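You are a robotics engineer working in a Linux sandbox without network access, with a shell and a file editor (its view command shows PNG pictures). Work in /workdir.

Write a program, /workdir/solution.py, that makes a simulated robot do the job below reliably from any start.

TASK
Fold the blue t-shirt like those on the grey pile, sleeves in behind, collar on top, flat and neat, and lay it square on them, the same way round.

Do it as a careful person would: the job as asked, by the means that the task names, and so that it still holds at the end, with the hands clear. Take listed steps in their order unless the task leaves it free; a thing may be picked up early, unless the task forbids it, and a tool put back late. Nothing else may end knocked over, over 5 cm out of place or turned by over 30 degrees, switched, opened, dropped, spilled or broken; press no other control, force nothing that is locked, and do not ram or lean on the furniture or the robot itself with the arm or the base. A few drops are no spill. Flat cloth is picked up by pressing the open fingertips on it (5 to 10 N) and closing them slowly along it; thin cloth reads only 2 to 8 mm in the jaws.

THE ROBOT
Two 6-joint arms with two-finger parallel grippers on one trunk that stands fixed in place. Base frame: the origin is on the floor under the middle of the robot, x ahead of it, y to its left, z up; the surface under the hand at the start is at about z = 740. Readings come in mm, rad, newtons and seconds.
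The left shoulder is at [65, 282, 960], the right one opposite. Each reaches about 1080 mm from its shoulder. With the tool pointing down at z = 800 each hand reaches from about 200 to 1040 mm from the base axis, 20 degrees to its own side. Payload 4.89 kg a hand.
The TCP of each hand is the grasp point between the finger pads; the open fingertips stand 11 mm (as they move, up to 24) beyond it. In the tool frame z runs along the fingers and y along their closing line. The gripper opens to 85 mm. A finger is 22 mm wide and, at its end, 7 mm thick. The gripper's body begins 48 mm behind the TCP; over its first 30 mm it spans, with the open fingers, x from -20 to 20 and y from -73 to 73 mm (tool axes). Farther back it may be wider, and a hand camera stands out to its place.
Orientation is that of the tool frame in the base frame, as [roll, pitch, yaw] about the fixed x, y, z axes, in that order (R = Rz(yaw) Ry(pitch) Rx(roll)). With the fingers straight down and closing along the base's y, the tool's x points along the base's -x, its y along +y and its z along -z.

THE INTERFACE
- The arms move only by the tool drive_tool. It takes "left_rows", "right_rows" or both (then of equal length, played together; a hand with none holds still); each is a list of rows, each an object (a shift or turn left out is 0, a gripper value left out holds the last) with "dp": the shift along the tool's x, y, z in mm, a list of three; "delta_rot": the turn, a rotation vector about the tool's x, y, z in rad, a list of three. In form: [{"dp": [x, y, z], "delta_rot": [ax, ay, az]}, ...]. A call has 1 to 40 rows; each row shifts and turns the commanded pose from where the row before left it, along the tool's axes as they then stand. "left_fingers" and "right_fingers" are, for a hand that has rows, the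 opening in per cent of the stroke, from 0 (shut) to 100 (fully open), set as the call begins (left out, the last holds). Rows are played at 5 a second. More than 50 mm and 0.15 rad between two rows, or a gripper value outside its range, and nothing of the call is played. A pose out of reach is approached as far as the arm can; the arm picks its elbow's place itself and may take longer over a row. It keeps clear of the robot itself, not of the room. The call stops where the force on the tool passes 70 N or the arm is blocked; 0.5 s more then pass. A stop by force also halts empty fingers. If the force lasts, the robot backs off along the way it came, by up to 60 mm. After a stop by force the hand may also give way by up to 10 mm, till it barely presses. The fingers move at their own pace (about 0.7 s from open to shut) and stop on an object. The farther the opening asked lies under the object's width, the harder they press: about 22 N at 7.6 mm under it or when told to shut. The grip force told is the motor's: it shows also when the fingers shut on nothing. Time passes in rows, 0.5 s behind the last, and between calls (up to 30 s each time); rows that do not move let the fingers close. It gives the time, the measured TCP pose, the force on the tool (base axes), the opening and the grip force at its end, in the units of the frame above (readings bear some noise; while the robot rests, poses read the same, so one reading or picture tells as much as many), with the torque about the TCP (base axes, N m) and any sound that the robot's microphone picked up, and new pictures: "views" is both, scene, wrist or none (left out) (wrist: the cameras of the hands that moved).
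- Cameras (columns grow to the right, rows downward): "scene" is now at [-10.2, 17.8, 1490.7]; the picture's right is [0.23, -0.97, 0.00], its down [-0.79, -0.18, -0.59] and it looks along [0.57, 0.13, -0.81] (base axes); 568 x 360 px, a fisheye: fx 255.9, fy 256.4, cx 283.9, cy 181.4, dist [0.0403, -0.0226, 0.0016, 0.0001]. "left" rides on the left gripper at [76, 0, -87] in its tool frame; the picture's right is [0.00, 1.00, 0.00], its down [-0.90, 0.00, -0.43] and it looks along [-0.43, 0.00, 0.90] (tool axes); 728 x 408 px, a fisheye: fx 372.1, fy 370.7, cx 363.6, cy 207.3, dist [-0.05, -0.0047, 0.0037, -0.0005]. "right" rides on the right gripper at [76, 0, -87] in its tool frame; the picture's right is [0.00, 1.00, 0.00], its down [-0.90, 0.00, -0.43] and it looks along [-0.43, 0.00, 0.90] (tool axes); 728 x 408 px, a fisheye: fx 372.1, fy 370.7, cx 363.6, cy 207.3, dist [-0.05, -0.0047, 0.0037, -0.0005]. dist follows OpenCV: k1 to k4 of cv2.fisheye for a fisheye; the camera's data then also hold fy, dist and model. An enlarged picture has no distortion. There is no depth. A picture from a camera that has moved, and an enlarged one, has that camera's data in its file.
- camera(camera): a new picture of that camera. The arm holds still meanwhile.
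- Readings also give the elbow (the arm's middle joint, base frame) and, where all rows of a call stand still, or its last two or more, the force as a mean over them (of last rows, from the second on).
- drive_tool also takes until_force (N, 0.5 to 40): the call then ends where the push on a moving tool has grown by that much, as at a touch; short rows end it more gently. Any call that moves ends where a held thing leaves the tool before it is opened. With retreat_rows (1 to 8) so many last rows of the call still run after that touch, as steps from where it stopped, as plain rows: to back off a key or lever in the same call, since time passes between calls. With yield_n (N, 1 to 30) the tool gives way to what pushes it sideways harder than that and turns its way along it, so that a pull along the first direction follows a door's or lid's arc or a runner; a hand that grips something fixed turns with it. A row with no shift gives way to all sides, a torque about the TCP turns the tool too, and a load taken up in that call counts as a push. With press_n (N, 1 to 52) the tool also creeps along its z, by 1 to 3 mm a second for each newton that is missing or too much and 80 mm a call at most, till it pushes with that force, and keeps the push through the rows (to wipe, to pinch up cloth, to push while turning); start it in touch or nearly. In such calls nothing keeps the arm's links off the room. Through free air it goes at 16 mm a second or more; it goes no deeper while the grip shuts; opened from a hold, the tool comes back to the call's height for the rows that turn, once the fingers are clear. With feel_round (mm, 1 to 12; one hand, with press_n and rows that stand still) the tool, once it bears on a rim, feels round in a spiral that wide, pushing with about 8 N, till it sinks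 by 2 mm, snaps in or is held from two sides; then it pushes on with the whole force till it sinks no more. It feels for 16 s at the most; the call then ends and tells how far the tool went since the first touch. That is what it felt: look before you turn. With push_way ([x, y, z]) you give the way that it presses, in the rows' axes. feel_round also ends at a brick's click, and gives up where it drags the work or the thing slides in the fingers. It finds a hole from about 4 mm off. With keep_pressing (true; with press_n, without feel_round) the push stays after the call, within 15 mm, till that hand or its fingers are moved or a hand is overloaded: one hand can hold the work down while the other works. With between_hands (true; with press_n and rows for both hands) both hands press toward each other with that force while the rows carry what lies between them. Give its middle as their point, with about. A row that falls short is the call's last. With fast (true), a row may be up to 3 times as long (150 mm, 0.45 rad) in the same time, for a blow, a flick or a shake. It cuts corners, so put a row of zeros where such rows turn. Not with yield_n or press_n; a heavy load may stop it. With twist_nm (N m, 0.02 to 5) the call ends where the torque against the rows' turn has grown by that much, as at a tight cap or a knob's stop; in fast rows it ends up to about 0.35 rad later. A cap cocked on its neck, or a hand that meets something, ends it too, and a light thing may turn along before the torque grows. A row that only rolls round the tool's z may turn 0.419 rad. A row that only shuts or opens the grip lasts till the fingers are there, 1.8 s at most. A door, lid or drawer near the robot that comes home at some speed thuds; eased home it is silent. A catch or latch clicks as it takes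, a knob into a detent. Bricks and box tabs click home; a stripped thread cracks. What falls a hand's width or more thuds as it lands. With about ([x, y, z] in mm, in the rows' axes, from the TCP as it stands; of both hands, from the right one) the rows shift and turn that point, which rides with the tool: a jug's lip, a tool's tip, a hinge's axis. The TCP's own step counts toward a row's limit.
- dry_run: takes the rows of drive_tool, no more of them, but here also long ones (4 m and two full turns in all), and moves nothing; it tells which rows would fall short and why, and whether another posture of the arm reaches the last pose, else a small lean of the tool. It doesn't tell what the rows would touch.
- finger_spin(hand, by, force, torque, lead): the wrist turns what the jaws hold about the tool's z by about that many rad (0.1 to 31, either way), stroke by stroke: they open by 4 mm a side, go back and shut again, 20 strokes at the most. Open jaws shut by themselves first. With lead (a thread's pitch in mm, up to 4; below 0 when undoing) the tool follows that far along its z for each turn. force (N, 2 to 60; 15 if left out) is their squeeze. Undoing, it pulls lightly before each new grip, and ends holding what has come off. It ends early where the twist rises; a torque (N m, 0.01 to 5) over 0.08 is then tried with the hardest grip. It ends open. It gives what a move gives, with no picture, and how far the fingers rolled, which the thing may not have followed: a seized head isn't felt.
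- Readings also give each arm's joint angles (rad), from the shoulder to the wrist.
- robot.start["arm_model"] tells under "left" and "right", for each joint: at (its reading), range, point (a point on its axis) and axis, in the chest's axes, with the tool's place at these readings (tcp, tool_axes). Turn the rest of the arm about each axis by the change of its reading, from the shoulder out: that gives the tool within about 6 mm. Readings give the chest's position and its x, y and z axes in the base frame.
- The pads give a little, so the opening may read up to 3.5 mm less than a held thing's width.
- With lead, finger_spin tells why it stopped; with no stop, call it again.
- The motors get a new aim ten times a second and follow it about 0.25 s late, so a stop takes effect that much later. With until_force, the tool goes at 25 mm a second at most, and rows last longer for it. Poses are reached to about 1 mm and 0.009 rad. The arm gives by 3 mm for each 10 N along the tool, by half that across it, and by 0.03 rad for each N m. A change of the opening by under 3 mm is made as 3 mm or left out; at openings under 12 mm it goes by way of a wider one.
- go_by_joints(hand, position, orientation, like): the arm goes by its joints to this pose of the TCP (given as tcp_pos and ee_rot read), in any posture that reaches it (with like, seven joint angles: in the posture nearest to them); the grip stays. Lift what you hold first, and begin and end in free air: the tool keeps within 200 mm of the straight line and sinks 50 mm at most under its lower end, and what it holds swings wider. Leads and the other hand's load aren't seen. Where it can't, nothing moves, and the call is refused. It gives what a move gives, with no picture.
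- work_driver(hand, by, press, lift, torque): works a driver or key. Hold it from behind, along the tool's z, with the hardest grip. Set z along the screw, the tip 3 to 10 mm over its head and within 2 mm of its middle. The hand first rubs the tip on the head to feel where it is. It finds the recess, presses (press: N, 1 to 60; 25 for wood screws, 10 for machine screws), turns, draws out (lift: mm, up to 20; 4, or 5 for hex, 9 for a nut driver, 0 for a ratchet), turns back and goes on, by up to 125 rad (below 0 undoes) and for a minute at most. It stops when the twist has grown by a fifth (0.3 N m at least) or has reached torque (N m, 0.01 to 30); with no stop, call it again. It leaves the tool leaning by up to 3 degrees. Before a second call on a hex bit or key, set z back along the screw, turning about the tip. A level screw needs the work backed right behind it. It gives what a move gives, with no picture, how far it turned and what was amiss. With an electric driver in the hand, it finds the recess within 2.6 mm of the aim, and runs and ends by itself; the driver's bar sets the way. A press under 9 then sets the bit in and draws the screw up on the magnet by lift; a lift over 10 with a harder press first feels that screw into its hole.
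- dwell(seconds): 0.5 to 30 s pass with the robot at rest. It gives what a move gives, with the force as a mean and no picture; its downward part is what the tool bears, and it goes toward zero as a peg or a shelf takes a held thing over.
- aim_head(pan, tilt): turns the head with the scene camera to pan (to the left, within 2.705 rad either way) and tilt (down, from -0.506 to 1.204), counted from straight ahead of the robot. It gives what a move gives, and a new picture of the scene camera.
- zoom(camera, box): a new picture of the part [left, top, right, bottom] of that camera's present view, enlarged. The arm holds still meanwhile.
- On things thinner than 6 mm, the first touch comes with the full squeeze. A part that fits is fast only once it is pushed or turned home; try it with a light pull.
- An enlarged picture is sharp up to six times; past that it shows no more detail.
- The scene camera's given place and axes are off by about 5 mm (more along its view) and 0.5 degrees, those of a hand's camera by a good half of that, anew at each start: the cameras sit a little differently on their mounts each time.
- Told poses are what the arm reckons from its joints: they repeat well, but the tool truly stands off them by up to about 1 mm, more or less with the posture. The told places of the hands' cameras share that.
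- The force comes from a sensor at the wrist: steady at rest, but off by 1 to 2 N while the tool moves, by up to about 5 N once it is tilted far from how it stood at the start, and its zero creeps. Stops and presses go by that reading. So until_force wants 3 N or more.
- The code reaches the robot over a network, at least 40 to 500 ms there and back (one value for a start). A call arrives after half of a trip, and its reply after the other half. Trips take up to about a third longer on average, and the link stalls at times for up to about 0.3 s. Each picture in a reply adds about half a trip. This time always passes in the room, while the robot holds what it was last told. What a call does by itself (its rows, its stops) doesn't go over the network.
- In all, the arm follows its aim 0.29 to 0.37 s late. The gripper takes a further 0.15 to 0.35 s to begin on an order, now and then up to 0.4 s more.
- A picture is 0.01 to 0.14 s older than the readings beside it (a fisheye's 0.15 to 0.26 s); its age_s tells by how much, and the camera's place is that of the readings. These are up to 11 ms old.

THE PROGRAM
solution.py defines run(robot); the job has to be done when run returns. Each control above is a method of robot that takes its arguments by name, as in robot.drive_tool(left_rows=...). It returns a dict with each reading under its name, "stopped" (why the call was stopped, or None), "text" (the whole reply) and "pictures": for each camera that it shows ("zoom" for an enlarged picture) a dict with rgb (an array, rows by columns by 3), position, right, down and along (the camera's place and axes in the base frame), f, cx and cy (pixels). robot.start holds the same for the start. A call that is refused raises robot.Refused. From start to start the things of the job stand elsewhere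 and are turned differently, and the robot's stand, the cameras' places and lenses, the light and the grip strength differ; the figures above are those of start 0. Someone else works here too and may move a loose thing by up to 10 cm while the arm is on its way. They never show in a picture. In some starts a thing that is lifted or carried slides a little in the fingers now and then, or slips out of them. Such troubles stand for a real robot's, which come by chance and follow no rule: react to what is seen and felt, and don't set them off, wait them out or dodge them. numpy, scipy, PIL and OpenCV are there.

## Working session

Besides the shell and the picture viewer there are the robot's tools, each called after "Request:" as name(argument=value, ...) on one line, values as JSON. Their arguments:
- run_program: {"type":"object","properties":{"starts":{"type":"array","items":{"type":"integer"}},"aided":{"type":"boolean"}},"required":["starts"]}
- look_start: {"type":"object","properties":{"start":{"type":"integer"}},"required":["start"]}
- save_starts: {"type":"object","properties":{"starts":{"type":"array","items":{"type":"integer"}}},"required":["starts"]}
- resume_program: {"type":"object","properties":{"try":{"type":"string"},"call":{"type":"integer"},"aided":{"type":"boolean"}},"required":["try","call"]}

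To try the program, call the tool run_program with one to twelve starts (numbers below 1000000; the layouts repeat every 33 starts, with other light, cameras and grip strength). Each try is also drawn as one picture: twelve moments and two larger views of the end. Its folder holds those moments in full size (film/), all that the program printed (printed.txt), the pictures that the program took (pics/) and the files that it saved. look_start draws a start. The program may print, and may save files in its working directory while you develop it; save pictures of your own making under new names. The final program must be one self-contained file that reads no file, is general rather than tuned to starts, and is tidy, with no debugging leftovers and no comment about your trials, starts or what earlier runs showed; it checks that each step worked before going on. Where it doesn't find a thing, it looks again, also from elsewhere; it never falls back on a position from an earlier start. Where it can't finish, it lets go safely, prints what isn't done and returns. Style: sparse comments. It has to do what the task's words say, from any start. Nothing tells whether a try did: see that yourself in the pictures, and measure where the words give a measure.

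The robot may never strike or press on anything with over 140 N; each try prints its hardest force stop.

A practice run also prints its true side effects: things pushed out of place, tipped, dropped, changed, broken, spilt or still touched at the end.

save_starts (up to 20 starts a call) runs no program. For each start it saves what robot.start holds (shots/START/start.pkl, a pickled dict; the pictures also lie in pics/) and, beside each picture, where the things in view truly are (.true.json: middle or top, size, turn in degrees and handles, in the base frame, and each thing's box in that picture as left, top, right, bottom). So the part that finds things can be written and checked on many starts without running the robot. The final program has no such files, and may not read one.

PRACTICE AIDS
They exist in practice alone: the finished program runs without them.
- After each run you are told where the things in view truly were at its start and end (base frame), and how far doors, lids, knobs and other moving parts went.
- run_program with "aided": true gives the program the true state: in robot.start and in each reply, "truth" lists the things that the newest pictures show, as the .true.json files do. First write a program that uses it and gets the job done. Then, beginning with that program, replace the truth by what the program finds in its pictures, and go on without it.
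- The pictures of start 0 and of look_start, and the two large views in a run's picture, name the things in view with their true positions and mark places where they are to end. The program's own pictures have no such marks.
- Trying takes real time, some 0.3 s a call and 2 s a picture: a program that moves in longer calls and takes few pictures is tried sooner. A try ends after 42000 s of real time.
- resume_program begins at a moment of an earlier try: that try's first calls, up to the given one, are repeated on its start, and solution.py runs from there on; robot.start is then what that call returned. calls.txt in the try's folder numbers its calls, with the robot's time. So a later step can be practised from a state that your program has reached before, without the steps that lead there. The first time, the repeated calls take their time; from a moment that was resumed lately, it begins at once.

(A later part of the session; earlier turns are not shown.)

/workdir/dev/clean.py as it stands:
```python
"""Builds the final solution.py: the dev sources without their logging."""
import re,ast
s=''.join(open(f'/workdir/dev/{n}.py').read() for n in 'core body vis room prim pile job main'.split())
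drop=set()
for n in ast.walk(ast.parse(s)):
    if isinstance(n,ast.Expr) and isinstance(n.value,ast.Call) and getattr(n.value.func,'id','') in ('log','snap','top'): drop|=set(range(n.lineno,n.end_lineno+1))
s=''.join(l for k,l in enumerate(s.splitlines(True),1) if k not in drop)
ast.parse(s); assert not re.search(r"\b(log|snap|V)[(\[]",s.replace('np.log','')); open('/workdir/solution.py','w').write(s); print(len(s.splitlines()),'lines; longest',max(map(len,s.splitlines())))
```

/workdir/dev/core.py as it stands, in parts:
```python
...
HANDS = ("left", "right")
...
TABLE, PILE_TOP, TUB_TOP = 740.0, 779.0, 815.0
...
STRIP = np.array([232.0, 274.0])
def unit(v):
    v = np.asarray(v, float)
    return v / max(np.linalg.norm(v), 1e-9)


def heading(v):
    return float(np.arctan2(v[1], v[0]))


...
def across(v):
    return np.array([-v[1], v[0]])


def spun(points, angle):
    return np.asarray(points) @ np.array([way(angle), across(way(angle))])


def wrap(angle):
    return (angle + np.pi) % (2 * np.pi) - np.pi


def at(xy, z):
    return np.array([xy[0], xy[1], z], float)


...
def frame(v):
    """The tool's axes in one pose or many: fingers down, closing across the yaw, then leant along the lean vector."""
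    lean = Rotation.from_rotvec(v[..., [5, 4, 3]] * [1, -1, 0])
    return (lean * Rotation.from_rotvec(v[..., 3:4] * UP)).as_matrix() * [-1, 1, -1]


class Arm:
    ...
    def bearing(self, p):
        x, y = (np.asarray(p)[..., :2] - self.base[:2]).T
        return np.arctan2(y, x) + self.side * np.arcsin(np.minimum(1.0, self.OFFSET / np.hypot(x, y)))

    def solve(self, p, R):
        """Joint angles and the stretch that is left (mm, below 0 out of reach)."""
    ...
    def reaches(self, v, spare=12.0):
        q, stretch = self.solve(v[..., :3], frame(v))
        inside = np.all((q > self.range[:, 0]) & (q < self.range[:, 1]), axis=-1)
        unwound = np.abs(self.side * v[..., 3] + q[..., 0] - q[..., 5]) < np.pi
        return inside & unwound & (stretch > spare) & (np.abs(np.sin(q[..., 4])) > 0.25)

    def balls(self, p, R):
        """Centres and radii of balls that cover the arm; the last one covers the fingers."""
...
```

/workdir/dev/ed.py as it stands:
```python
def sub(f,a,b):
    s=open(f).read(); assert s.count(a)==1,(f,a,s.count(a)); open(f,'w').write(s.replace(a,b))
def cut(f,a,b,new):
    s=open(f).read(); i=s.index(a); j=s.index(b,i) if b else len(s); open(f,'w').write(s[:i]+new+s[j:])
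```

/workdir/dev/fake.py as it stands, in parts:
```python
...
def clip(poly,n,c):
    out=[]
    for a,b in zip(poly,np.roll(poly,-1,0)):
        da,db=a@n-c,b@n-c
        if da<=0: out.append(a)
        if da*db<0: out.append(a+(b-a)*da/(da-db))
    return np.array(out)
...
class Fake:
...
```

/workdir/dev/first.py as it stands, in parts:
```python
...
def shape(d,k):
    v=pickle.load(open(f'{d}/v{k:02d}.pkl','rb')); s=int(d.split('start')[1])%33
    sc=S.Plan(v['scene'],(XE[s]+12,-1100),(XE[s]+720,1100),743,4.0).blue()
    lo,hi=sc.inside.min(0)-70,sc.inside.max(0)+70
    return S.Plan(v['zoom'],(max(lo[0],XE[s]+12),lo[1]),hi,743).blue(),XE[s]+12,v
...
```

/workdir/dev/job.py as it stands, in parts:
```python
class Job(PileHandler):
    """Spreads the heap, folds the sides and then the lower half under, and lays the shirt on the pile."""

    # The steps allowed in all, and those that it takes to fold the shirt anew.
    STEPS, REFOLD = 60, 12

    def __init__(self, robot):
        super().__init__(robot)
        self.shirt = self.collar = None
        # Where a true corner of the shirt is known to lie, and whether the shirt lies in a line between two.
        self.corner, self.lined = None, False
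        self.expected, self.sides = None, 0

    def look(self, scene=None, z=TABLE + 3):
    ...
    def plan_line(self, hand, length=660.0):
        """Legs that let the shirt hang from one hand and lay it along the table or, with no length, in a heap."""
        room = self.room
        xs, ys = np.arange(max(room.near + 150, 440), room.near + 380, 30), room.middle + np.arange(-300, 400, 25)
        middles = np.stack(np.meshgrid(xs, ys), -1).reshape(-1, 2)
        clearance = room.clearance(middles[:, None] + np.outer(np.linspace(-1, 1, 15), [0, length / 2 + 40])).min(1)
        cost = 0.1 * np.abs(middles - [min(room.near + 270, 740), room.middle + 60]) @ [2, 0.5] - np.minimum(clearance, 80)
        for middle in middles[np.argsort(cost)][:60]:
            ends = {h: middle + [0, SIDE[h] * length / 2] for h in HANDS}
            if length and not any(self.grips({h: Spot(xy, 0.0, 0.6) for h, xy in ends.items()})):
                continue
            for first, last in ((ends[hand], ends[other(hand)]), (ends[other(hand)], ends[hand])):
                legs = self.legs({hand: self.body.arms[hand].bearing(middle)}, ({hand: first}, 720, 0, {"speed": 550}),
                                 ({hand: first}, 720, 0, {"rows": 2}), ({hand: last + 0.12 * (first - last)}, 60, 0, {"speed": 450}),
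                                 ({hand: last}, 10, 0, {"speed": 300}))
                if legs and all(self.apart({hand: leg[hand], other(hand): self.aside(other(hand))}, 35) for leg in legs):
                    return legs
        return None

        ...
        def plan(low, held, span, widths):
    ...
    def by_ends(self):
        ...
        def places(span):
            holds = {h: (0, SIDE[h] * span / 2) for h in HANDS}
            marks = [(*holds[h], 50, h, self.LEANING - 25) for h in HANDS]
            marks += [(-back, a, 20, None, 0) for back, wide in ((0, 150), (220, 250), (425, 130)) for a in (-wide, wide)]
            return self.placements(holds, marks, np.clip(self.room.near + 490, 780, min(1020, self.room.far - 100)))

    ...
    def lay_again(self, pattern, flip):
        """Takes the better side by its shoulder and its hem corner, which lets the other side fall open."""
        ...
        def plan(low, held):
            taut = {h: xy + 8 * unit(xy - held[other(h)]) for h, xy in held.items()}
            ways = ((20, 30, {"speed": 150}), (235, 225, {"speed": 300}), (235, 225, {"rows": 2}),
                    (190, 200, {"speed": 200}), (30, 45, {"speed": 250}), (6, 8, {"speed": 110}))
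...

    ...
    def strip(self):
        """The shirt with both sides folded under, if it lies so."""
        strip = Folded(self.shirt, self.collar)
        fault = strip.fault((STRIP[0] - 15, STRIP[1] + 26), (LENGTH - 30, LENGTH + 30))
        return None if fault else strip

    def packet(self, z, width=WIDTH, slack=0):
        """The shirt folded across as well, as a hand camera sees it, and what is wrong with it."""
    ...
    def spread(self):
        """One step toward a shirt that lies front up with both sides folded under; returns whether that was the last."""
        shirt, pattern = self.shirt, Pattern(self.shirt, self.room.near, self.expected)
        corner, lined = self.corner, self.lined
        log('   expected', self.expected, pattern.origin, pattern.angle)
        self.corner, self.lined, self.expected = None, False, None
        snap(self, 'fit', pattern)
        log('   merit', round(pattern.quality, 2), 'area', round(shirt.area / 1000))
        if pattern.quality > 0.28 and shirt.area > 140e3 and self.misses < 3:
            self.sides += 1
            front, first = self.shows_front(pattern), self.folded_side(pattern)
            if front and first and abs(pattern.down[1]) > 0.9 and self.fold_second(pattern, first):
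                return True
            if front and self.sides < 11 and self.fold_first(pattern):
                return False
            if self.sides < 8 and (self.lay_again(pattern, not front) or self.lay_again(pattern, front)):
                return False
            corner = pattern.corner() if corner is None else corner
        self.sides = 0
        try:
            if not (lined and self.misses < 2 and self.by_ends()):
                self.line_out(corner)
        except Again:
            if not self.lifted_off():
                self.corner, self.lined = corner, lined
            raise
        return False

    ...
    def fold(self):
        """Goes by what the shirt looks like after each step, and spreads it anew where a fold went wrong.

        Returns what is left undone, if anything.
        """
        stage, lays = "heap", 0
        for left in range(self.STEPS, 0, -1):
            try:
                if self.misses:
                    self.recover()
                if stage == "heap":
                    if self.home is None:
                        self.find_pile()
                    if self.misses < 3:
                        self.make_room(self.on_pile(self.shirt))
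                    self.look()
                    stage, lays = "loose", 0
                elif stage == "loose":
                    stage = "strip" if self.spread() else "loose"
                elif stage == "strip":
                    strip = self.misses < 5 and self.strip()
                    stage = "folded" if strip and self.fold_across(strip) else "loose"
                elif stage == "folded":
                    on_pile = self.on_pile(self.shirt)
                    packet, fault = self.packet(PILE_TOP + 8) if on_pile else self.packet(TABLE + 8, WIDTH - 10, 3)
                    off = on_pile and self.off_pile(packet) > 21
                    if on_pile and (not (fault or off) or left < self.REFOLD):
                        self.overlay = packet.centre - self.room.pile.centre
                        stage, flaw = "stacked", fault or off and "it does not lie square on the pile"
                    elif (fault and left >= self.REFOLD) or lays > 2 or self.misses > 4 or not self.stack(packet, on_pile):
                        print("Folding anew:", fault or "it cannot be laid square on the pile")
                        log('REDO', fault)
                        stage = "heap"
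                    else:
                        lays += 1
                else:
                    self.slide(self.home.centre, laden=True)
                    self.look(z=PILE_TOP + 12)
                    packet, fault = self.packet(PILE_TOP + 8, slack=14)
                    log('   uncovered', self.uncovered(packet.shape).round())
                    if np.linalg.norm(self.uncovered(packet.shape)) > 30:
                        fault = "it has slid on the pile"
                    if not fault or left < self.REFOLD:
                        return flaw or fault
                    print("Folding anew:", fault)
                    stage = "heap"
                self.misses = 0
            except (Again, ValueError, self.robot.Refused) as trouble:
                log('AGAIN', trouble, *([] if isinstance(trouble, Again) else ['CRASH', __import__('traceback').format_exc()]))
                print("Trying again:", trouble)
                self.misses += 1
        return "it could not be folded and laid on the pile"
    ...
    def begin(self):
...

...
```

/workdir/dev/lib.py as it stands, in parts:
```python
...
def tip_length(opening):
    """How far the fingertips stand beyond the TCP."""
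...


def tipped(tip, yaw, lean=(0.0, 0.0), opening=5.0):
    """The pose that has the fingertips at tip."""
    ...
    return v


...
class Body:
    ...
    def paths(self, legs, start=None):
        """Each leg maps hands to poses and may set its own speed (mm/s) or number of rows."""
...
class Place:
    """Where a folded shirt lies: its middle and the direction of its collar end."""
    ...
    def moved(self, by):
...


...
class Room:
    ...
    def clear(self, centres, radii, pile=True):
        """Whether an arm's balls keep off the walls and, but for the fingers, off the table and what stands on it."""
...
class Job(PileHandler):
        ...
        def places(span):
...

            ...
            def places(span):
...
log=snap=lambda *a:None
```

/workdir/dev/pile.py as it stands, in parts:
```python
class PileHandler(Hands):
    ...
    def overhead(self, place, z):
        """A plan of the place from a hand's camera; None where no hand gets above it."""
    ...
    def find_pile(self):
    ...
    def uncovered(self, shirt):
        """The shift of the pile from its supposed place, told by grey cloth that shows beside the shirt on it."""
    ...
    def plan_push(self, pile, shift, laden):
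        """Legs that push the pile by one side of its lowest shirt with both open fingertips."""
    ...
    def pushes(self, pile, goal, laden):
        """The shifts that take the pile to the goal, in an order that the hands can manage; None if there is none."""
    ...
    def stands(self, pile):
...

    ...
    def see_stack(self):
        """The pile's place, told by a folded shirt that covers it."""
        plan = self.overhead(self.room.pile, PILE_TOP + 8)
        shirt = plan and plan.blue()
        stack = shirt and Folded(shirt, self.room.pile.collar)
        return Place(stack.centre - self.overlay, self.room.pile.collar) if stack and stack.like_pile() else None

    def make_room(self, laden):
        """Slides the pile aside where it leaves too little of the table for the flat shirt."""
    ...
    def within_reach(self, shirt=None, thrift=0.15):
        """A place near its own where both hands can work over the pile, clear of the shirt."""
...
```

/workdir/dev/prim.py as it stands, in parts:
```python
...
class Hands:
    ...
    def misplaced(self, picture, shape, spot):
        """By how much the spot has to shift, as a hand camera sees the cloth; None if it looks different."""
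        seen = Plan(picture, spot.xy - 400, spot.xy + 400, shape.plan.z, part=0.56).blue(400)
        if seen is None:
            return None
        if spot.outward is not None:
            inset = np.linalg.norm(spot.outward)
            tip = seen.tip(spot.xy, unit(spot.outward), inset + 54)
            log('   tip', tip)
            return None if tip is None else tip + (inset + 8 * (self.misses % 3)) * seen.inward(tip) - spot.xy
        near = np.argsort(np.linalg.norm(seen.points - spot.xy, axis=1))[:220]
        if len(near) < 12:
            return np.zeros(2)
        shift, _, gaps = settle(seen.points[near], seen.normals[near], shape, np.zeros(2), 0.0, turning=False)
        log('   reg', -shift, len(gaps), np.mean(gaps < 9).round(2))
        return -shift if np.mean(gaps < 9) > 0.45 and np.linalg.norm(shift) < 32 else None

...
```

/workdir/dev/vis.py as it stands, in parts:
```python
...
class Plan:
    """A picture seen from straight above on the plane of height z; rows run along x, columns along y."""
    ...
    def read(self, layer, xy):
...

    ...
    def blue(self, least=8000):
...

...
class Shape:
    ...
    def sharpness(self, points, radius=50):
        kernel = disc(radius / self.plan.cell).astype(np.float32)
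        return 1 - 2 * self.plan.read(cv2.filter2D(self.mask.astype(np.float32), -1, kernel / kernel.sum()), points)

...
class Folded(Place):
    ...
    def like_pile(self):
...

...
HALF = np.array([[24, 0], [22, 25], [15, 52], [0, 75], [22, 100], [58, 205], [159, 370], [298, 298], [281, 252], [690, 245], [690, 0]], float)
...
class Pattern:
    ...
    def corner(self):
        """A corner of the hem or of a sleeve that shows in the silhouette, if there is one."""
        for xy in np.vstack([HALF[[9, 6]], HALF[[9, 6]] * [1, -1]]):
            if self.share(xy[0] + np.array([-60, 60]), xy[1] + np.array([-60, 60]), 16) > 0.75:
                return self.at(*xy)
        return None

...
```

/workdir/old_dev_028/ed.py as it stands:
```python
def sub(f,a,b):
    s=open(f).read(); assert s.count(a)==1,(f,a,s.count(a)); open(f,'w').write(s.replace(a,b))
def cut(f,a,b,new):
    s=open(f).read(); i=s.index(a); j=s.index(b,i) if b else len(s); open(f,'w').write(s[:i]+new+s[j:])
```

```bash
cd /workdir/dev && python - <<'E'
from ed import *
sub('job.py','(STRIP[0] - 15, STRIP[1] + 26)','(STRIP[0] - 15, STRIP[1] + 22)')
sub('job.py','self.packet(PILE_TOP + 8) if on_pile','self.packet(PILE_TOP + 10) if on_pile')
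sub('pile.py','plan = self.overhead(self.room.pile, PILE_TOP + 8)','plan = self.overhead(self.room.pile, PILE_TOP + 10)')
sub('job.py','''                    packet, fault = self.packet(PILE_TOP + 8, slack=14)
                    log('   uncovered', self.uncovered(packet.shape).round())
                    if np.linalg.norm(self.uncovered(packet.shape)) > 30:
                        fault = "it has slid on the pile"
                    if not fault or left < self.REFOLD:
''','''                    packet, _ = self.packet(PILE_TOP + 10)
                    log('   uncovered', self.uncovered(packet.shape).round())
                    slid = not packet.like_pile() or np.linalg.norm(self.uncovered(packet.shape)) > 30
                    fault = slid and "it has slid on the pile"
                    if not fault or left < self.REFOLD:
''')
sub('job.py','''        for left in range(self.STEPS, 0, -1):
            try:
''','''        for left in range(self.STEPS, -self.REFOLD, -1):
            if left <= 0 and stage in ("heap", "loose"):
                break
            try:
''')
sub('job.py','''    # The steps allowed in all, and those that it takes to fold the shirt anew.
    STEPS, REFOLD = 60, 12''','''    # The steps after which no new fold is begun, and those that it takes to fold the shirt anew.
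    STEPS, REFOLD = 76, 12''')
sub('job.py','''        self.expected, self.sides = None, 0
''','''        self.expected = None
        # How often the shirt has lain spread since it last hung from a corner, and how often front up to no avail.
        self.sides = self.creased = 0
''')
sub('job.py','''            if self.sides < 8 and (self.lay_again(pattern, not front)''','''            self.creased += front
            if self.sides < 8 and self.creased < 4 and (self.lay_again(pattern, not front)''')
sub('job.py','''        self.sides = 0
        try:''','''        self.sides = self.creased = 0
        try:''')
sub('vis.py','''        """A corner of the hem or of a sleeve that shows in the silhouette, if there is one."""
        for xy in np.vstack([HALF[[9, 6]], HALF[[9, 6]] * [1, -1]]):''','''        """A corner of a sleeve, or else of the hem, that shows in the silhouette, if there is one."""
        for xy in (HALF[k] * [1, side] for k in (6, 9) for side in (1, -1)):''')
sub('job.py','np.clip(self.room.near + 490, 780, min(1020, self.room.far - 100))','np.clip(0.72 * self.room.near + 630, 780, min(1020, self.room.far - 100))')
sub('vis.py','''        return 1 - 2 * self.plan.read(cv2.filter2D(self.mask.astype(np.float32), -1, kernel / kernel.sum()), points)''','''        filled = cv2.filter2D(self.mask.astype(np.float32), -1, kernel / kernel.sum(), borderType=cv2.BORDER_CONSTANT)
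        return 1 - 2 * self.plan.read(filled, points)''')
sub('prim.py','''        seen = Plan(picture, spot.xy - 400, spot.xy + 400, shape.plan.z, part=0.56).blue(400)''','''        low = max(spot.xy[0] - 400, self.room.near), spot.xy[1] - 400
        seen = Plan(picture, low, spot.xy + 400, shape.plan.z, part=0.56).blue(400)''')
E
cat replay.py
```

```text
"""Decisions on the saved pictures of a try. usage: replay.py run start [first last]"""
import sys,copy; sys.path.insert(0,'/workdir/dev'); sys.path.insert(0,'/workdir')
from tools import *
import solution as S
from seq2 import looks,num
from overs import overs
class Stop(Exception): pass
class R:
    class Refused(Exception): pass
    def __init__(s,run,n):
        s.start=start(n%33); s.dir=f'/workdir/runs/{run}_start{n}/pics/'; s.q=[]
    def aim_head(s,**k): return dict(pictures=dict(scene=load(s.q.pop(0))))
    def zoom(s,**k): return dict(pictures=dict(zoom=load(s.q.pop(0) if len(s.q)>1 else s.q[0])))
def job(run,n):
    r=R(run,n); j=S.Job(r); j.body.now={h:j.PARKED[h].copy() for h in S.HANDS}
    r.q=sorted(glob.glob(r.dir+'*scene.png'),key=num)[1:]; j.room.update(j.room.survey()); j.piles=[]
    for f in overs(run,n):
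        p=load(f); pos=np.array(p['position']); al=np.array(p['along']); c=(pos+al*(779-pos[2])/al[2])[:2]
        g=S.Plan(p,c-330,c+330,S.PILE_TOP-7).grey()
        if g is not None:
            pl=S.Folded(g,j.home and j.home.collar)
            if pl.like_pile():
                j.home=j.home or pl; j.piles.append((num(f),pl))
    j.room.pile=j.home
    def pinch(spots,grip,shape,opening=42.): j.spots=spots; j.grip=grip; raise Stop()
    j.pinch=pinch; j.go=lambda *a,**k:None
    return j
def goto(j,a,b,z=S.TABLE+3):
    r=j.robot; j.room.pile=([p for k,p in j.piles if k<num(a)] or [j.home])[-1]
    nxt=r.dir+'%03d_zoom.png'%(num(b)+1); r.q=[b]+[nxt]*os.path.exists(nxt); j.look(load(a),z); return os.path.exists(nxt)
def parts(p,side,hem=32):
    return [p.share(d,np.multiply(a,side),w,True) for d,a,w in (((0,62),(70,185),16),((680,999),(90,235),hem),((400,660),(230,270),22))]
if __name__=='__main__':
    run,n=sys.argv[1],int(sys.argv[2]); j=job(run,n); L=looks(run,n)
    if len(sys.argv)>3: L=[l for l in L if int(sys.argv[3])<=num(l[0])<=int(sys.argv[4])]
    for a,b in L:
        z=goto(j,a,b); p=S.Pattern(j.shirt,j.room.near)
        if not z: continue
        seam=p.neck_seam(load(j.robot.q[0])); far=1 if p.at(345,200)[0]>p.at(345,-200)[0] else -1
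        print(num(a),'q %.2f area %.0f seam %.2f'%(p.quality,j.shirt.area/1e3,seam),'| far',np.array(parts(p,far)),'%.2f'%p.share(aside=(75*far,400*far)),'near',np.array(parts(p,-far)),'%.2f'%p.share(aside=(-75*far,-400*far)),'| err',*[np.r_[j.fold_error(p,s)].round() for s in (far,-far)])
```

```bash
cd /workdir/dev && python - <<'E'
from ed import *
sub('job.py','''        for middle in middles[np.argsort(cost)][:60]:
            ends =''','''        # The higher the shirt hangs, the better its lowest corner shows afterwards.
        options = sorted((cost[k] + extra, k, height) for k in np.argsort(cost)[:60] for height, extra in ((790, 0), (755, 12), (720, 24)))
        for middle, height in ((middles[k], height) for _, k, height in options):
            ends =''')
sub('job.py','''({hand: first}, 720, 0, {"speed": 550}),
                                 ({hand: first}, 720, 0, {"rows": 2}), ({hand: last + 0.12 * (first - last)}, 60, 0, {"speed": 450}),''','''({hand: first}, height, 0, {"speed": 550}),
                                 ({hand: first}, height, 0, {"rows": 2}), ({hand: last + 0.12 * (first - last)}, 60, 0, {"speed": 450}),''')
E
python clean.py
cat > pl.py <<'E'
import sys,io,contextlib,time; sys.path.insert(0,'/workdir/dev')
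from fake import *
for n in map(int,sys.argv[1:]):
    F=Fake(n); j=S.Job(F); j.begin(); j.find_pile(); j.make_room(False); j.look(); out=[]
    for h in HANDS:
        t=time.time(); L=j.plan_line(h)
        if L:
            tip=lambda v: v[:3]+S.tip_length(5.)*S.frame(v)[:,2]
            out.append(f'{h[0]} {tip(L[0][h]).round()} lean {np.hypot(*L[0][h][4:]):.2f} -> {tip(L[-1][h])[:2].round()} lean {np.hypot(*L[-1][h][4:]):.2f} {time.time()-t:.1f}s')
        else: out.append(h+' none')
    print(n,F.xe,*out,sep=' | ')
E
python pl.py 0 1 8 28 4 13 3 31 5 30
```

```text
1611 lines; longest 157
0 | 200 | l [ 440.  430. 1530.] lean 0.45 -> [ 440. -230.] lean 0.00 0.1s | r [ 500. -255. 1530.] lean 0.45 -> [500. 405.] lean 0.15 0.1s
1 | 250 | l [ 440.  129. 1460.] lean 0.30 -> [ 440. -531.] lean 0.60 2.5s | r [ 440. -631. 1530.] lean 0.45 -> [440.  29.] lean 0.00 0.1s
8 | 300 | l [ 481.  422. 1530.] lean 0.45 -> [ 481. -238.] lean 0.00 0.1s | r [ 481. -238. 1530.] lean 0.45 -> [481. 422.] lean 0.15 0.1s
28 | 350 | l [ 528.  420. 1530.] lean 0.45 -> [ 528. -240.] lean 0.00 0.1s | r [ 528. -240. 1530.] lean 0.60 -> [528. 420.] lean 0.30 0.1s
4 | 400 | l [ 581.  433. 1530.] lean 0.60 -> [ 581. -227.] lean 0.00 0.1s | r [ 581. -227. 1530.] lean 0.60 -> [581. 433.] lean 0.45 0.1s
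13 | 450 | l [ 629.  380. 1530.] lean 0.60 -> [ 629. -280.] lean 0.00 0.1s | r [ 629. -280. 1530.] lean 0.75 -> [629. 380.] lean 0.30 0.1s
3 | 500 | l [ 647.  626. 1530.] lean 0.75 -> [647. -34.] lean 0.00 0.1s | right none
31 | 500 | l [ 646.  213. 1530.] lean 0.75 -> [ 646. -447.] lean 0.75 0.1s | r [ 646. -447. 1530.] lean 0.75 -> [646. 213.] lean 0.00 0.1s
5 | 550 | l [ 697.  333. 1530.] lean 0.75 -> [ 697. -327.] lean 0.30 0.1s | r [ 697. -327. 1530.] lean 0.75 -> [697. 333.] lean 0.30 0.1s
30 | 550 | l [ 701.  583. 1530.] lean 0.75 -> [701. -77.] lean 0.00 0.1s | right none
```

```bash
cd /workdir/dev && cat > mc.py <<'E'
"""Whether the pile can be brought in reach and home from perturbed places. usage: mc.py count layouts..."""
import sys,io,contextlib,time; sys.path.insert(0,'/workdir/dev')
from fake import *
rng=np.random.default_rng(1); N=int(sys.argv[1])
for n in map(int,sys.argv[2:]):
    F=Fake(n); j=S.Job(F); t=time.time(); j.begin(); j.find_pile(); j.make_room(False); j.look(); p0=j.room.pile; bad=[]; bad2=[]
    g=j.within_reach()
    for k in range(N):
        d=rng.uniform(-25,25,2); a=rng.uniform(-.1,.1)
        j.room.pile=S.Place(p0.centre+d,spun(p0.collar,a))
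        goal=j.within_reach()
        if goal is None: bad.append((*d.round().astype(int).tolist(),round(np.degrees(a)))); continue
        d=rng.uniform(-25,25,2); a=rng.uniform(-.1,.1)
        if j.pushes(S.Place(goal.centre+d,spun(p0.collar,a)),j.home.centre,True) is None: bad2.append((*d.round().astype(int).tolist(),round(np.degrees(a))))
    print(n,F.xe,'home',j.home.centre.round(),round(np.degrees(heading(j.home.collar))),'aside',(p0.centre-j.home.centre).round(),'goal',g and (g.centre-j.home.centre).round(),'| no goal',len(bad),bad[:3],'| no home',len(bad2),bad2[:3],f'{time.time()-t:.0f}s',flush=True)
E
(python mc.py 12 $(seq 0 16) > /tmp/m1.txt 2>&1 &  python mc.py 12 $(seq 17 32) > /tmp/m2.txt 2>&1; wait); cat /tmp/m1.txt /tmp/m2.txt
```

```text
0 200 home [ 464. -471.] -11 aside [0. 0.] goal [  0. 380.] | no goal 0 [] | no home 2 [(-24, 13, 0), (-22, 7, 4)] 1s
1 250 home [ 506. -904.] 6 aside [0. 0.] goal [  0. 560.] | no goal 0 [] | no home 0 [] 1s
2 250 home [ 562. -281.] -3 aside [  -0. -192.] goal [ 0. 80.] | no goal 0 [] | no home 0 [] 1s
3 500 home [ 755. -231.] 2 aside [   0. -189.] goal [-80. 120.] | no goal 0 [] | no home 0 [] 2s
4 400 home [ 655. -365.] -1 aside [   0. -157.] goal [  0. 240.] | no goal 0 [] | no home 0 [] 1s
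5 550 home [ 854. -547.] -1 aside [ -0. -66.] goal [-200.  420.] | no goal 0 [] | no home 0 [] 2s
6 250 home [ 502. -377.] 5 aside [  0. -48.] goal [  0. 280.] | no goal 0 [] | no home 0 [] 2s
7 200 home [ 518. -415.] 3 aside [  -0. -103.] goal [  0. 300.] | no goal 0 [] | no home 0 [] 2s
8 300 home [ 507. -428.] 1 aside [  0. -86.] goal [  0. 320.] | no goal 0 [] | no home 0 [] 2s
9 400 home [ 641. -304.] -17 aside [  -0. -191.] goal [  0. 240.] | no goal 0 [] | no home 0 [] 1s
10 250 home [ 470. -469.] -2 aside [ -0. -49.] goal [  0. 400.] | no goal 0 [] | no home 2 [(-19, -3, -4), (-21, 6, 3)] 2s
11 300 home [ 600. -332.] -10 aside [  -0. -172.] goal [  0. 180.] | no goal 0 [] | no home 0 [] 2s
12 300 home [ 548. -386.] -12 aside [   0. -118.] goal [  0. 200.] | no goal 0 [] | no home 0 [] 1s
13 450 home [ 738. -446.] 2 aside [   0. -120.] goal [-60. 340.] | no goal 0 [] | no home 0 [] 2s
14 300 home [ 561. -363.] 6 aside [ -0. -72.] goal [  0. 160.] | no goal 1 [(-11, -22, 1)] | no home 0 [] 22s
15 450 home [ 690. -412.] 1 aside [  -0. -107.] goal [  0. 340.] | no goal 0 [] | no home 0 [] 1s
16 400 home [ 651. -395.] 21 aside [  7. -98.] goal [ -8. 120.] | no goal 0 [] | no home 0 [] 1s
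17 250 home [ 565. -441.] -2 aside [ -0. -80.] goal [  0. 220.] | no goal 0 [] | no home 0 [] 1s
18 300 home [ 560. -343.] -6 aside [   0. -171.] goal [  0. 140.] | no goal 0 [] | no home 0 [] 1s
19 300 home [ 597. -389.] 3 aside [   0. -133.] goal [  0. 160.] | no goal 0 [] | no home 0 [] 1s
20 250 home [ 574. -456.] 8 aside [ -0. -57.] goal [  0. 180.] | no goal 0 [] | no home 0 [] 1s
21 450 home [ 743. -504.] 8 aside [0. 0.] goal [-80. 340.] | no goal 0 [] | no home 0 [] 2s
22 400 home [ 623. -301.] 2 aside [  -0. -220.] goal [  0. 120.] | no goal 0 [] | no home 0 [] 1s
23 300 home [ 586. -332.] 0 aside [   0. -183.] goal [  0. 100.] | no goal 0 [] | no home 0 [] 1s
24 200 home [ 405. -235.] -2 aside [  -0. -199.] goal [  0. 200.] | no goal 1 [(-16, -21, -5)] | no home 1 [(-20, 20, 3)] 10s
25 250 home [ 563. -209.] -4 aside [   0. -166.] goal [0. 0.] | no goal 0 [] | no home 0 [] 1s
26 300 home [ 578. -318.] -12 aside [  -0. -187.] goal [  0. 140.] | no goal 0 [] | no home 0 [] 1s
27 400 home [ 696. -367.] -17 aside [  -0. -130.] goal [  0. 400.] | no goal 0 [] | no home 0 [] 1s
28 350 home [ 632. -501.] 22 aside [0. 0.] goal [-16. 199.] | no goal 0 [] | no home 0 [] 1s
29 400 home [ 674. -374.] -17 aside [  -0. -129.] goal [  0. 360.] | no goal 0 [] | no home 0 [] 2s
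30 550 home [ 845. -222.] -10 aside [  -0. -152.] goal [-180.  160.] | no goal 0 [] | no home 0 [] 2s
31 500 home [ 836. -656.] -17 aside [  -0. -100.] goal [-200.  580.] | no goal 3 [(22, -13, -1), (18, -9, -3), (10, -15, 1)] | no home 0 [] 17s
32 200 home [ 526. -314.] 13 aside [   0. -200.] goal [  0. 180.] | no goal 0 [] | no home 0 [] 1s
```

```bash
cd /workdir/dev && cat > mc2.py <<'E'
import sys,io,contextlib,time; sys.path.insert(0,'/workdir/dev')
from fake import *
from itertools import product
def why(j,pile,shift,laden):
    b,ahead,by=j.body,unit(shift),np.linalg.norm(shift); W,FO=S.WIDTH,S.FOLDED
    quarter=int(round(heading(spun(ahead,-heading(pile.collar)))/(np.pi/2))); normal=spun(pile.collar,quarter*np.pi/2)
    side=pile.centre-ahead*(FO/2-6,W/2,FO/2-14,W/2)[quarter]/(ahead@normal)
    print('  shift',shift.round(),'side',side.round(),'right',j.room.right,'far',j.room.far,'near',j.room.near)
    for lean,hand,turn in product((0.27,0.12,0.38,0) if laden else (0.2,0,0.38,-0.25,-0.5,-0.7),HANDS[::-1],(np.pi,0)):
        own=b.arms[hand].bearing(side); yaw=own+S.wrap(heading(normal)+turn-own)
        tip=lambda d,z: S.tipped(at(side+(d-11*np.cos(lean))*ahead,740+z+11*abs(lean)),yaw,lean*normal,85.0)
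        legs=[{hand:tip(-36,150)},{hand:tip(-36,5),"speed":250},{hand:tip(by,5),"speed":110},{hand:tip(by-30,5),"speed":200},{hand:tip(by-45,150),"speed":300}]
        path=np.array(b.paths(legs[1:],legs[0])[hand]); wr=path[:,:3]-242*S.frame(path)[...,2]; r=b.reaches(hand,path,8.)
        q,st=b.arms[hand].solve(path[:,:3],S.frame(path))
        print('   ',lean,hand,round(turn),'yaw %.1f'%abs(yaw-own),'reach',''.join('#' if x else '.' for x in r),'stretch',st.min().round(),'elbow',q[:,2].max().round(2),'wrist x',wr[:,0].min().round(),'clear',''.join('#' if j.room.clear(*b.balls(hand,v),pile=False) else '.' for v in path[::2]))
if __name__=='__main__':
  for n,mode,(dx,dy,a) in [(0,'home',(-24,13,0)),(14,'goal',(-11,-22,1)),(24,'goal',(-16,-21,-5)),(31,'goal',(22,-13,-1))]:
    F=Fake(n); j=S.Job(F); j.begin(); j.find_pile(); j.make_room(False); j.look(); p0=j.room.pile; g=j.within_reach(); print(n,mode)
    if mode=='home': p=S.Place(g.centre+[dx,dy],spun(p0.collar,np.radians(a))); to=j.home.centre
    else: p=S.Place(p0.centre+[dx,dy],spun(p0.collar,np.radians(a))); to=g.centre
    lanes=j.lanes(p.centre); aside,along=lanes.own(to); print('  aside,along',aside,along,'stands',j.stands(p),j.stands(S.Place(to,p.collar)))
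    for s in (aside*across(lanes.collar),along*lanes.collar):
        if np.linalg.norm(s)>19: print('  plan',s.round(),bool(j.plan_push(p,s,mode=='home')),'stands',j.stands(p.moved(s))); (j.plan_push(p,s,mode=='home') or why(j,p,s,mode=='home'))
E
python mc2.py | cut -c1-170
```

```text
0 home
  aside,along -393.0 24.0 stands True True
  plan [   0. -393.] True stands True
  plan [24.  0.] False stands True
  shift [24.  0.] side [257. -78.] right -795.5533447265625 far 895.1495361328125 near 203.1495361328125
    0.27 right 3 yaw 2.2 reach ########## stretch 523.0 elbow 2.55 wrist x 144.0 clear #####
    0.27 right 0 yaw 0.9 reach ########## stretch 523.0 elbow 2.55 wrist x 144.0 clear #####
    0.27 left 3 yaw 2.4 reach ########## stretch 407.0 elbow 2.19 wrist x 144.0 clear #####
    0.27 left 0 yaw 0.7 reach ########## stretch 407.0 elbow 2.19 wrist x 144.0 clear #####
    0.12 right 3 yaw 2.2 reach ########## stretch 513.0 elbow 2.54 wrist x 180.0 clear #####
    0.12 right 0 yaw 0.9 reach ########## stretch 513.0 elbow 2.54 wrist x 180.0 clear #####
    0.12 left 3 yaw 2.4 reach ########## stretch 387.0 elbow 2.15 wrist x 180.0 clear #####
    0.12 left 0 yaw 0.7 reach ########## stretch 387.0 elbow 2.15 wrist x 180.0 clear #####
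    0.38 right 3 yaw 2.2 reach ########## stretch 529.0 elbow 2.55 wrist x 118.0 clear #####
    0.38 right 0 yaw 0.9 reach ########## stretch 529.0 elbow 2.55 wrist x 118.0 clear #####
    0.38 left 3 yaw 2.4 reach ########## stretch 420.0 elbow 2.21 wrist x 118.0 clear #####
    0.38 left 0 yaw 0.7 reach ########## stretch 420.0 elbow 2.21 wrist x 118.0 clear #####
    0 right 3 yaw 2.2 reach ########## stretch 503.0 elbow 2.52 wrist x 210.0 clear #####
    0 right 0 yaw 0.9 reach ########## stretch 503.0 elbow 2.52 wrist x 210.0 clear #####
    0 left 3 yaw 2.4 reach ########## stretch 371.0 elbow 2.11 wrist x 210.0 clear #####
    0 left 0 yaw 0.7 reach ########## stretch 371.0 elbow 2.11 wrist x 210.0 clear #####
14 goal
  aside,along 253.655616472784 11.038844527429205 stands False True
  plan [ -0. 254.] False stands True
  shift [ -0. 254.] side [ 550. -601.] right -693.2208251953125 far 992.59228515625 near 300.5923156738281
    0.2 right 3 yaw 0.8 reach ##################### stretch 340.0 elbow 2.18 wrist x 556.0 clear .....######
    0.2 right 0 yaw 2.3 reach ##################### stretch 340.0 elbow 2.18 wrist x 556.0 clear .....######
    0.2 left 3 yaw 0.4 reach ..................... stretch -310.0 elbow 0.0 wrist x 556.0 clear ...########
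    0.2 left 0 yaw 2.7 reach ..................... stretch -310.0 elbow 0.0 wrist x 556.0 clear .....######
    0 right 3 yaw 0.8 reach ##################### stretch 373.0 elbow 2.2 wrist x 550.0 clear ....#######
    0 right 0 yaw 2.3 reach ##################### stretch 373.0 elbow 2.2 wrist x 550.0 clear ....#######
    0 left 3 yaw 0.4 reach ..................... stretch -259.0 elbow 0.25 wrist x 550.0 clear ...########
    0 left 0 yaw 2.7 reach ..................... stretch -259.0 elbow 0.25 wrist x 550.0 clear ...########
    0.38 right 3 yaw 0.8 reach ##################### stretch 310.0 elbow 2.16 wrist x 561.0 clear ......#####
    0.38 right 0 yaw 2.3 reach ##################### stretch 310.0 elbow 2.16 wrist x 561.0 clear ......#####
    0.38 left 3 yaw 0.4 reach ..................... stretch -356.0 elbow 0.0 wrist x 561.0 clear ....#######
    0.38 left 0 yaw 2.7 reach ..................... stretch -356.0 elbow 0.0 wrist x 561.0 clear .....######
    -0.25 right 3 yaw 0.8 reach ##################### stretch 408.0 elbow 2.22 wrist x 542.0 clear ..#########
    -0.25 right 0 yaw 2.3 reach ##################### stretch 408.0 elbow 2.22 wrist x 542.0 clear ...########
    -0.25 left 3 yaw 0.4 reach .............######## stretch -198.0 elbow 0.79 wrist x 542.0 clear ..#########
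    -0.25 left 0 yaw 2.7 reach .............######## stretch -198.0 elbow 0.79 wrist x 542.0 clear ...########
    -0.5 right 3 yaw 0.8 reach ##################### stretch 411.0 elbow 2.24 wrist x 535.0 clear ..#########
    -0.5 right 0 yaw 2.3 reach ##################### stretch 411.0 elbow 2.24 wrist x 535.0 clear ..#########
    -0.5 left 3 yaw 0.4 reach ...........########## stretch -146.0 elbow 1.05 wrist x 535.0 clear ..#########
    -0.5 left 0 yaw 2.7 reach ...........########## stretch -146.0 elbow 1.05 wrist x 535.0 clear ..#########
    -0.7 right 3 yaw 0.8 reach ##################### stretch 410.0 elbow 2.24 wrist x 530.0 clear #.#########
    -0.7 right 0 yaw 2.3 reach ##################### stretch 410.0 elbow 2.24 wrist x 530.0 clear #.#########
    -0.7 left 3 yaw 0.4 reach .........############ stretch -115.0 elbow 1.17 wrist x 530.0 clear #.#########
    -0.7 left 0 yaw 2.7 reach .........############ stretch -115.0 elbow 1.17 wrist x 530.0 clear #.#########
24 goal
  aside,along 420.07990996468175 16.121944498463165 stands False True
  plan [ -0. 420.] False stands True
  shift [ -0. 420.] side [ 389. -599.] right -694.377197265625 far 892.979248046875 near 200.97921752929688
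    0.2 right 3 yaw 0.8 reach ############################ stretch 479.0 elbow 2.66 wrist x 383.0 clear ...###########
    0.2 right 0 yaw 2.3 reach ############################ stretch 479.0 elbow 2.66 wrist x 383.0 clear .....#########
    0.2 left 3 yaw 0.6 reach ..............############## stretch -249.0 elbow 1.4 wrist x 383.0 clear ...###########
    0.2 left 0 yaw 2.6 reach ..............############## stretch -249.0 elbow 1.4 wrist x 383.0 clear .....#########
    0 right 3 yaw 0.8 reach ############################ stretch 505.0 elbow 2.64 wrist x 389.0 clear ..############
    0 right 0 yaw 2.3 reach ############################ stretch 505.0 elbow 2.64 wrist x 389.0 clear ...###########
    0 left 3 yaw 0.6 reach ............################ stretch -200.0 elbow 1.56 wrist x 389.0 clear ..############
    0 left 0 yaw 2.6 reach ............################ stretch -200.0 elbow 1.56 wrist x 389.0 clear ...###########
    0.38 right 3 yaw 0.8 reach ############################ stretch 449.0 elbow 2.67 wrist x 378.0 clear ....##########
    0.38 right 0 yaw 2.3 reach ############################ stretch 449.0 elbow 2.67 wrist x 378.0 clear .....#########
    0.38 left 3 yaw 0.6 reach ................############ stretch -293.0 elbow 1.24 wrist x 378.0 clear ....##########
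    0.38 left 0 yaw 2.6 reach ................############ stretch -293.0 elbow 1.24 wrist x 378.0 clear .....#########
    -0.25 right 3 yaw 0.8 reach ############################ stretch 466.0 elbow 2.63 wrist x 397.0 clear ..############
    -0.25 right 0 yaw 2.3 reach ############################ stretch 466.0 elbow 2.63 wrist x 397.0 clear ...###########
    -0.25 left 3 yaw 0.6 reach .........################### stretch -142.0 elbow 1.73 wrist x 397.0 clear ..############
    -0.25 left 0 yaw 2.6 reach .........################### stretch -142.0 elbow 1.73 wrist x 397.0 clear ...###########
    -0.5 right 3 yaw 0.8 reach ############################ stretch 426.0 elbow 2.61 wrist x 404.0 clear #.############
    -0.5 right 0 yaw 2.3 reach ############################ stretch 426.0 elbow 2.61 wrist x 404.0 clear ..############
    -0.5 left 3 yaw 0.6 reach .......##################### stretch -91.0 elbow 1.87 wrist x 404.0 clear #.############
    -0.5 left 0 yaw 2.6 reach .......##################### stretch -91.0 elbow 1.87 wrist x 404.0 clear ..############
    -0.7 right 3 yaw 0.8 reach ############################ stretch 393.0 elbow 2.59 wrist x 409.0 clear #.############
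    -0.7 right 0 yaw 2.3 reach ############################ stretch 393.0 elbow 2.59 wrist x 409.0 clear #.############
    -0.7 left 3 yaw 0.6 reach ......###################### stretch -61.0 elbow 1.94 wrist x 409.0 clear #.############
    -0.7 left 0 yaw 2.6 reach ......###################### stretch -61.0 elbow 1.94 wrist x 409.0 clear #.############
31 goal
  aside,along 693.3754212754739 -221.91161925624226 stands True True
  plan [ -0. 693.] False stands True
  shift [ -0. 693.] side [ 858. -920.] right -1090.73095703125 far 1195.66748046875 near 495.66754150390625
    0.2 right 3 yaw 1.2 reach ........################################# stretch -68.0 elbow 1.21 wrist x 843.0 clear ..###################
    0.2 right 0 yaw 2.0 reach ........################################# stretch -68.0 elbow 1.21 wrist x 843.0 clear ....#################
    0.2 left 3 yaw 0.9 reach ......................................... stretch -719.0 elbow 0.0 wrist x 843.0 clear #.###################
    0.2 left 0 yaw 2.2 reach ......................................... stretch -719.0 elbow 0.0 wrist x 843.0 clear ....#################
    0 right 3 yaw 1.2 reach .......################################## stretch -52.0 elbow 1.14 wrist x 858.0 clear #.###################
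    0 right 0 yaw 2.0 reach .......################################## stretch -52.0 elbow 1.14 wrist x 858.0 clear ..###################
    0 left 3 yaw 0.9 reach ......................................... stretch -684.0 elbow 0.0 wrist x 858.0 clear #.###################
    0 left 0 yaw 2.2 reach ......................................... stretch -684.0 elbow 0.0 wrist x 858.0 clear ..###################
    0.38 right 3 yaw 1.2 reach .........################################ stretch -84.0 elbow 1.27 wrist x 829.0 clear ...##################
    0.38 right 0 yaw 2.0 reach .........################################ stretch -84.0 elbow 1.27 wrist x 829.0 clear ....#################
    0.38 left 3 yaw 0.9 reach ......................................... stretch -751.0 elbow 0.0 wrist x 829.0 clear ...##################
    0.38 left 0 yaw 2.2 reach ......................................... stretch -751.0 elbow 0.0 wrist x 829.0 clear ....#################
    -0.25 right 3 yaw 1.2 reach ......################################### stretch -34.0 elbow 1.05 wrist x 878.0 clear #####################
    -0.25 right 0 yaw 2.0 reach ......################################### stretch -34.0 elbow 1.05 wrist x 878.0 clear #####################
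    -0.25 left 3 yaw 0.9 reach ......................................... stretch -642.0 elbow 0.0 wrist x 878.0 clear #####################
    -0.25 left 0 yaw 2.2 reach ......................................... stretch -642.0 elbow 0.0 wrist x 878.0 clear #####################
    -0.5 right 3 yaw 1.2 reach .....#################################### stretch -20.0 elbow 0.96 wrist x 896.0 clear #####################
    -0.5 right 0 yaw 2.0 reach .....#################################### stretch -20.0 elbow 0.96 wrist x 896.0 clear #####################
    -0.5 left 3 yaw 0.9 reach ......................................... stretch -604.0 elbow 0.0 wrist x 896.0 clear #####################
    -0.5 left 0 yaw 2.2 reach ......................................... stretch -604.0 elbow 0.0 wrist x 896.0 clear #####################
    -0.7 right 3 yaw 1.2 reach .....###############################.###. stretch -12.0 elbow 0.88 wrist x 909.0 clear #####################
    -0.7 right 0 yaw 2.0 reach .....###############################.###. stretch -12.0 elbow 0.88 wrist x 909.0 clear #####################
    -0.7 left 3 yaw 0.9 reach ......................................... stretch -581.0 elbow 0.0 wrist x 909.0 clear #####################
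    -0.7 left 0 yaw 2.2 reach ......................................... stretch -581.0 elbow 0.0 wrist x 909.0 clear #####################
  plan [-222.   -0.] False stands True
  shift [-222.   -0.] side [1039. -770.] right -1090.73095703125 far 1195.66748046875 near 495.66754150390625
    0.2 right 3 yaw 0.2 reach .............##.... stretch -222.0 elbow 0.54 wrist x 876.0 clear ..########
    0.2 right 0 yaw 3.0 reach .............##.... stretch -222.0 elbow 0.54 wrist x 876.0 clear ..########
    0.2 left 3 yaw 0.5 reach ................... stretch -701.0 elbow 0.0 wrist x 876.0 clear ..########
    0.2 left 0 yaw 2.7 reach ................... stretch -701.0 elbow 0.0 wrist x 876.0 clear ..########
    0 right 3 yaw 0.2 reach ...........######## stretch -168.0 elbow 0.91 wrist x 828.0 clear ##########
    0 right 0 yaw 3.0 reach ...........######## stretch -168.0 elbow 0.91 wrist x 828.0 clear ..########
    0 left 3 yaw 0.5 reach ................... stretch -654.0 elbow 0.0 wrist x 828.0 clear ##########
    0 left 0 yaw 2.7 reach ................... stretch -654.0 elbow 0.0 wrist x 828.0 clear ..########
    0.38 right 3 yaw 0.2 reach ................... stretch -271.0 elbow 0.0 wrist x 917.0 clear ...#######
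    0.38 right 0 yaw 3.0 reach ................... stretch -271.0 elbow 0.0 wrist x 917.0 clear ...#######
    0.38 left 3 yaw 0.5 reach ................... stretch -743.0 elbow 0.0 wrist x 917.0 clear ...#######
    0.38 left 0 yaw 2.7 reach ................... stretch -743.0 elbow 0.0 wrist x 917.0 clear ...#######
    -0.25 right 3 yaw 0.2 reach ........########### stretch -104.0 elbow 1.21 wrist x 769.0 clear ##########
    -0.25 right 0 yaw 3.0 reach ........########### stretch -104.0 elbow 1.21 wrist x 769.0 clear ##########
    -0.25 left 3 yaw 0.5 reach ................... stretch -601.0 elbow 0.0 wrist x 769.0 clear ##########
    -0.25 left 0 yaw 2.7 reach ................... stretch -601.0 elbow 0.0 wrist x 769.0 clear ##########
    -0.5 right 3 yaw 0.2 reach .....############## stretch -49.0 elbow 1.41 wrist x 712.0 clear ##########
    -0.5 right 0 yaw 3.0 reach ......############# stretch -49.0 elbow 1.41 wrist x 712.0 clear ##########
    -0.5 left 3 yaw 0.5 reach ................... stretch -556.0 elbow 0.0 wrist x 712.0 clear ##########
    -0.5 left 0 yaw 2.7 reach ................... stretch -556.0 elbow 0.0 wrist x 712.0 clear ##########
    -0.7 right 3 yaw 0.2 reach ....############### stretch -18.0 elbow 1.52 wrist x 671.0 clear ##########
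    -0.7 right 0 yaw 3.0 reach .......############ stretch -18.0 elbow 1.52 wrist x 671.0 clear ##########
    -0.7 left 3 yaw 0.5 reach ................... stretch -531.0 elbow 0.0 wrist x 671.0 clear ##########
    -0.7 left 0 yaw 2.7 reach ................... stretch -531.0 elbow 0.0 wrist x 671.0 clear ##########
```

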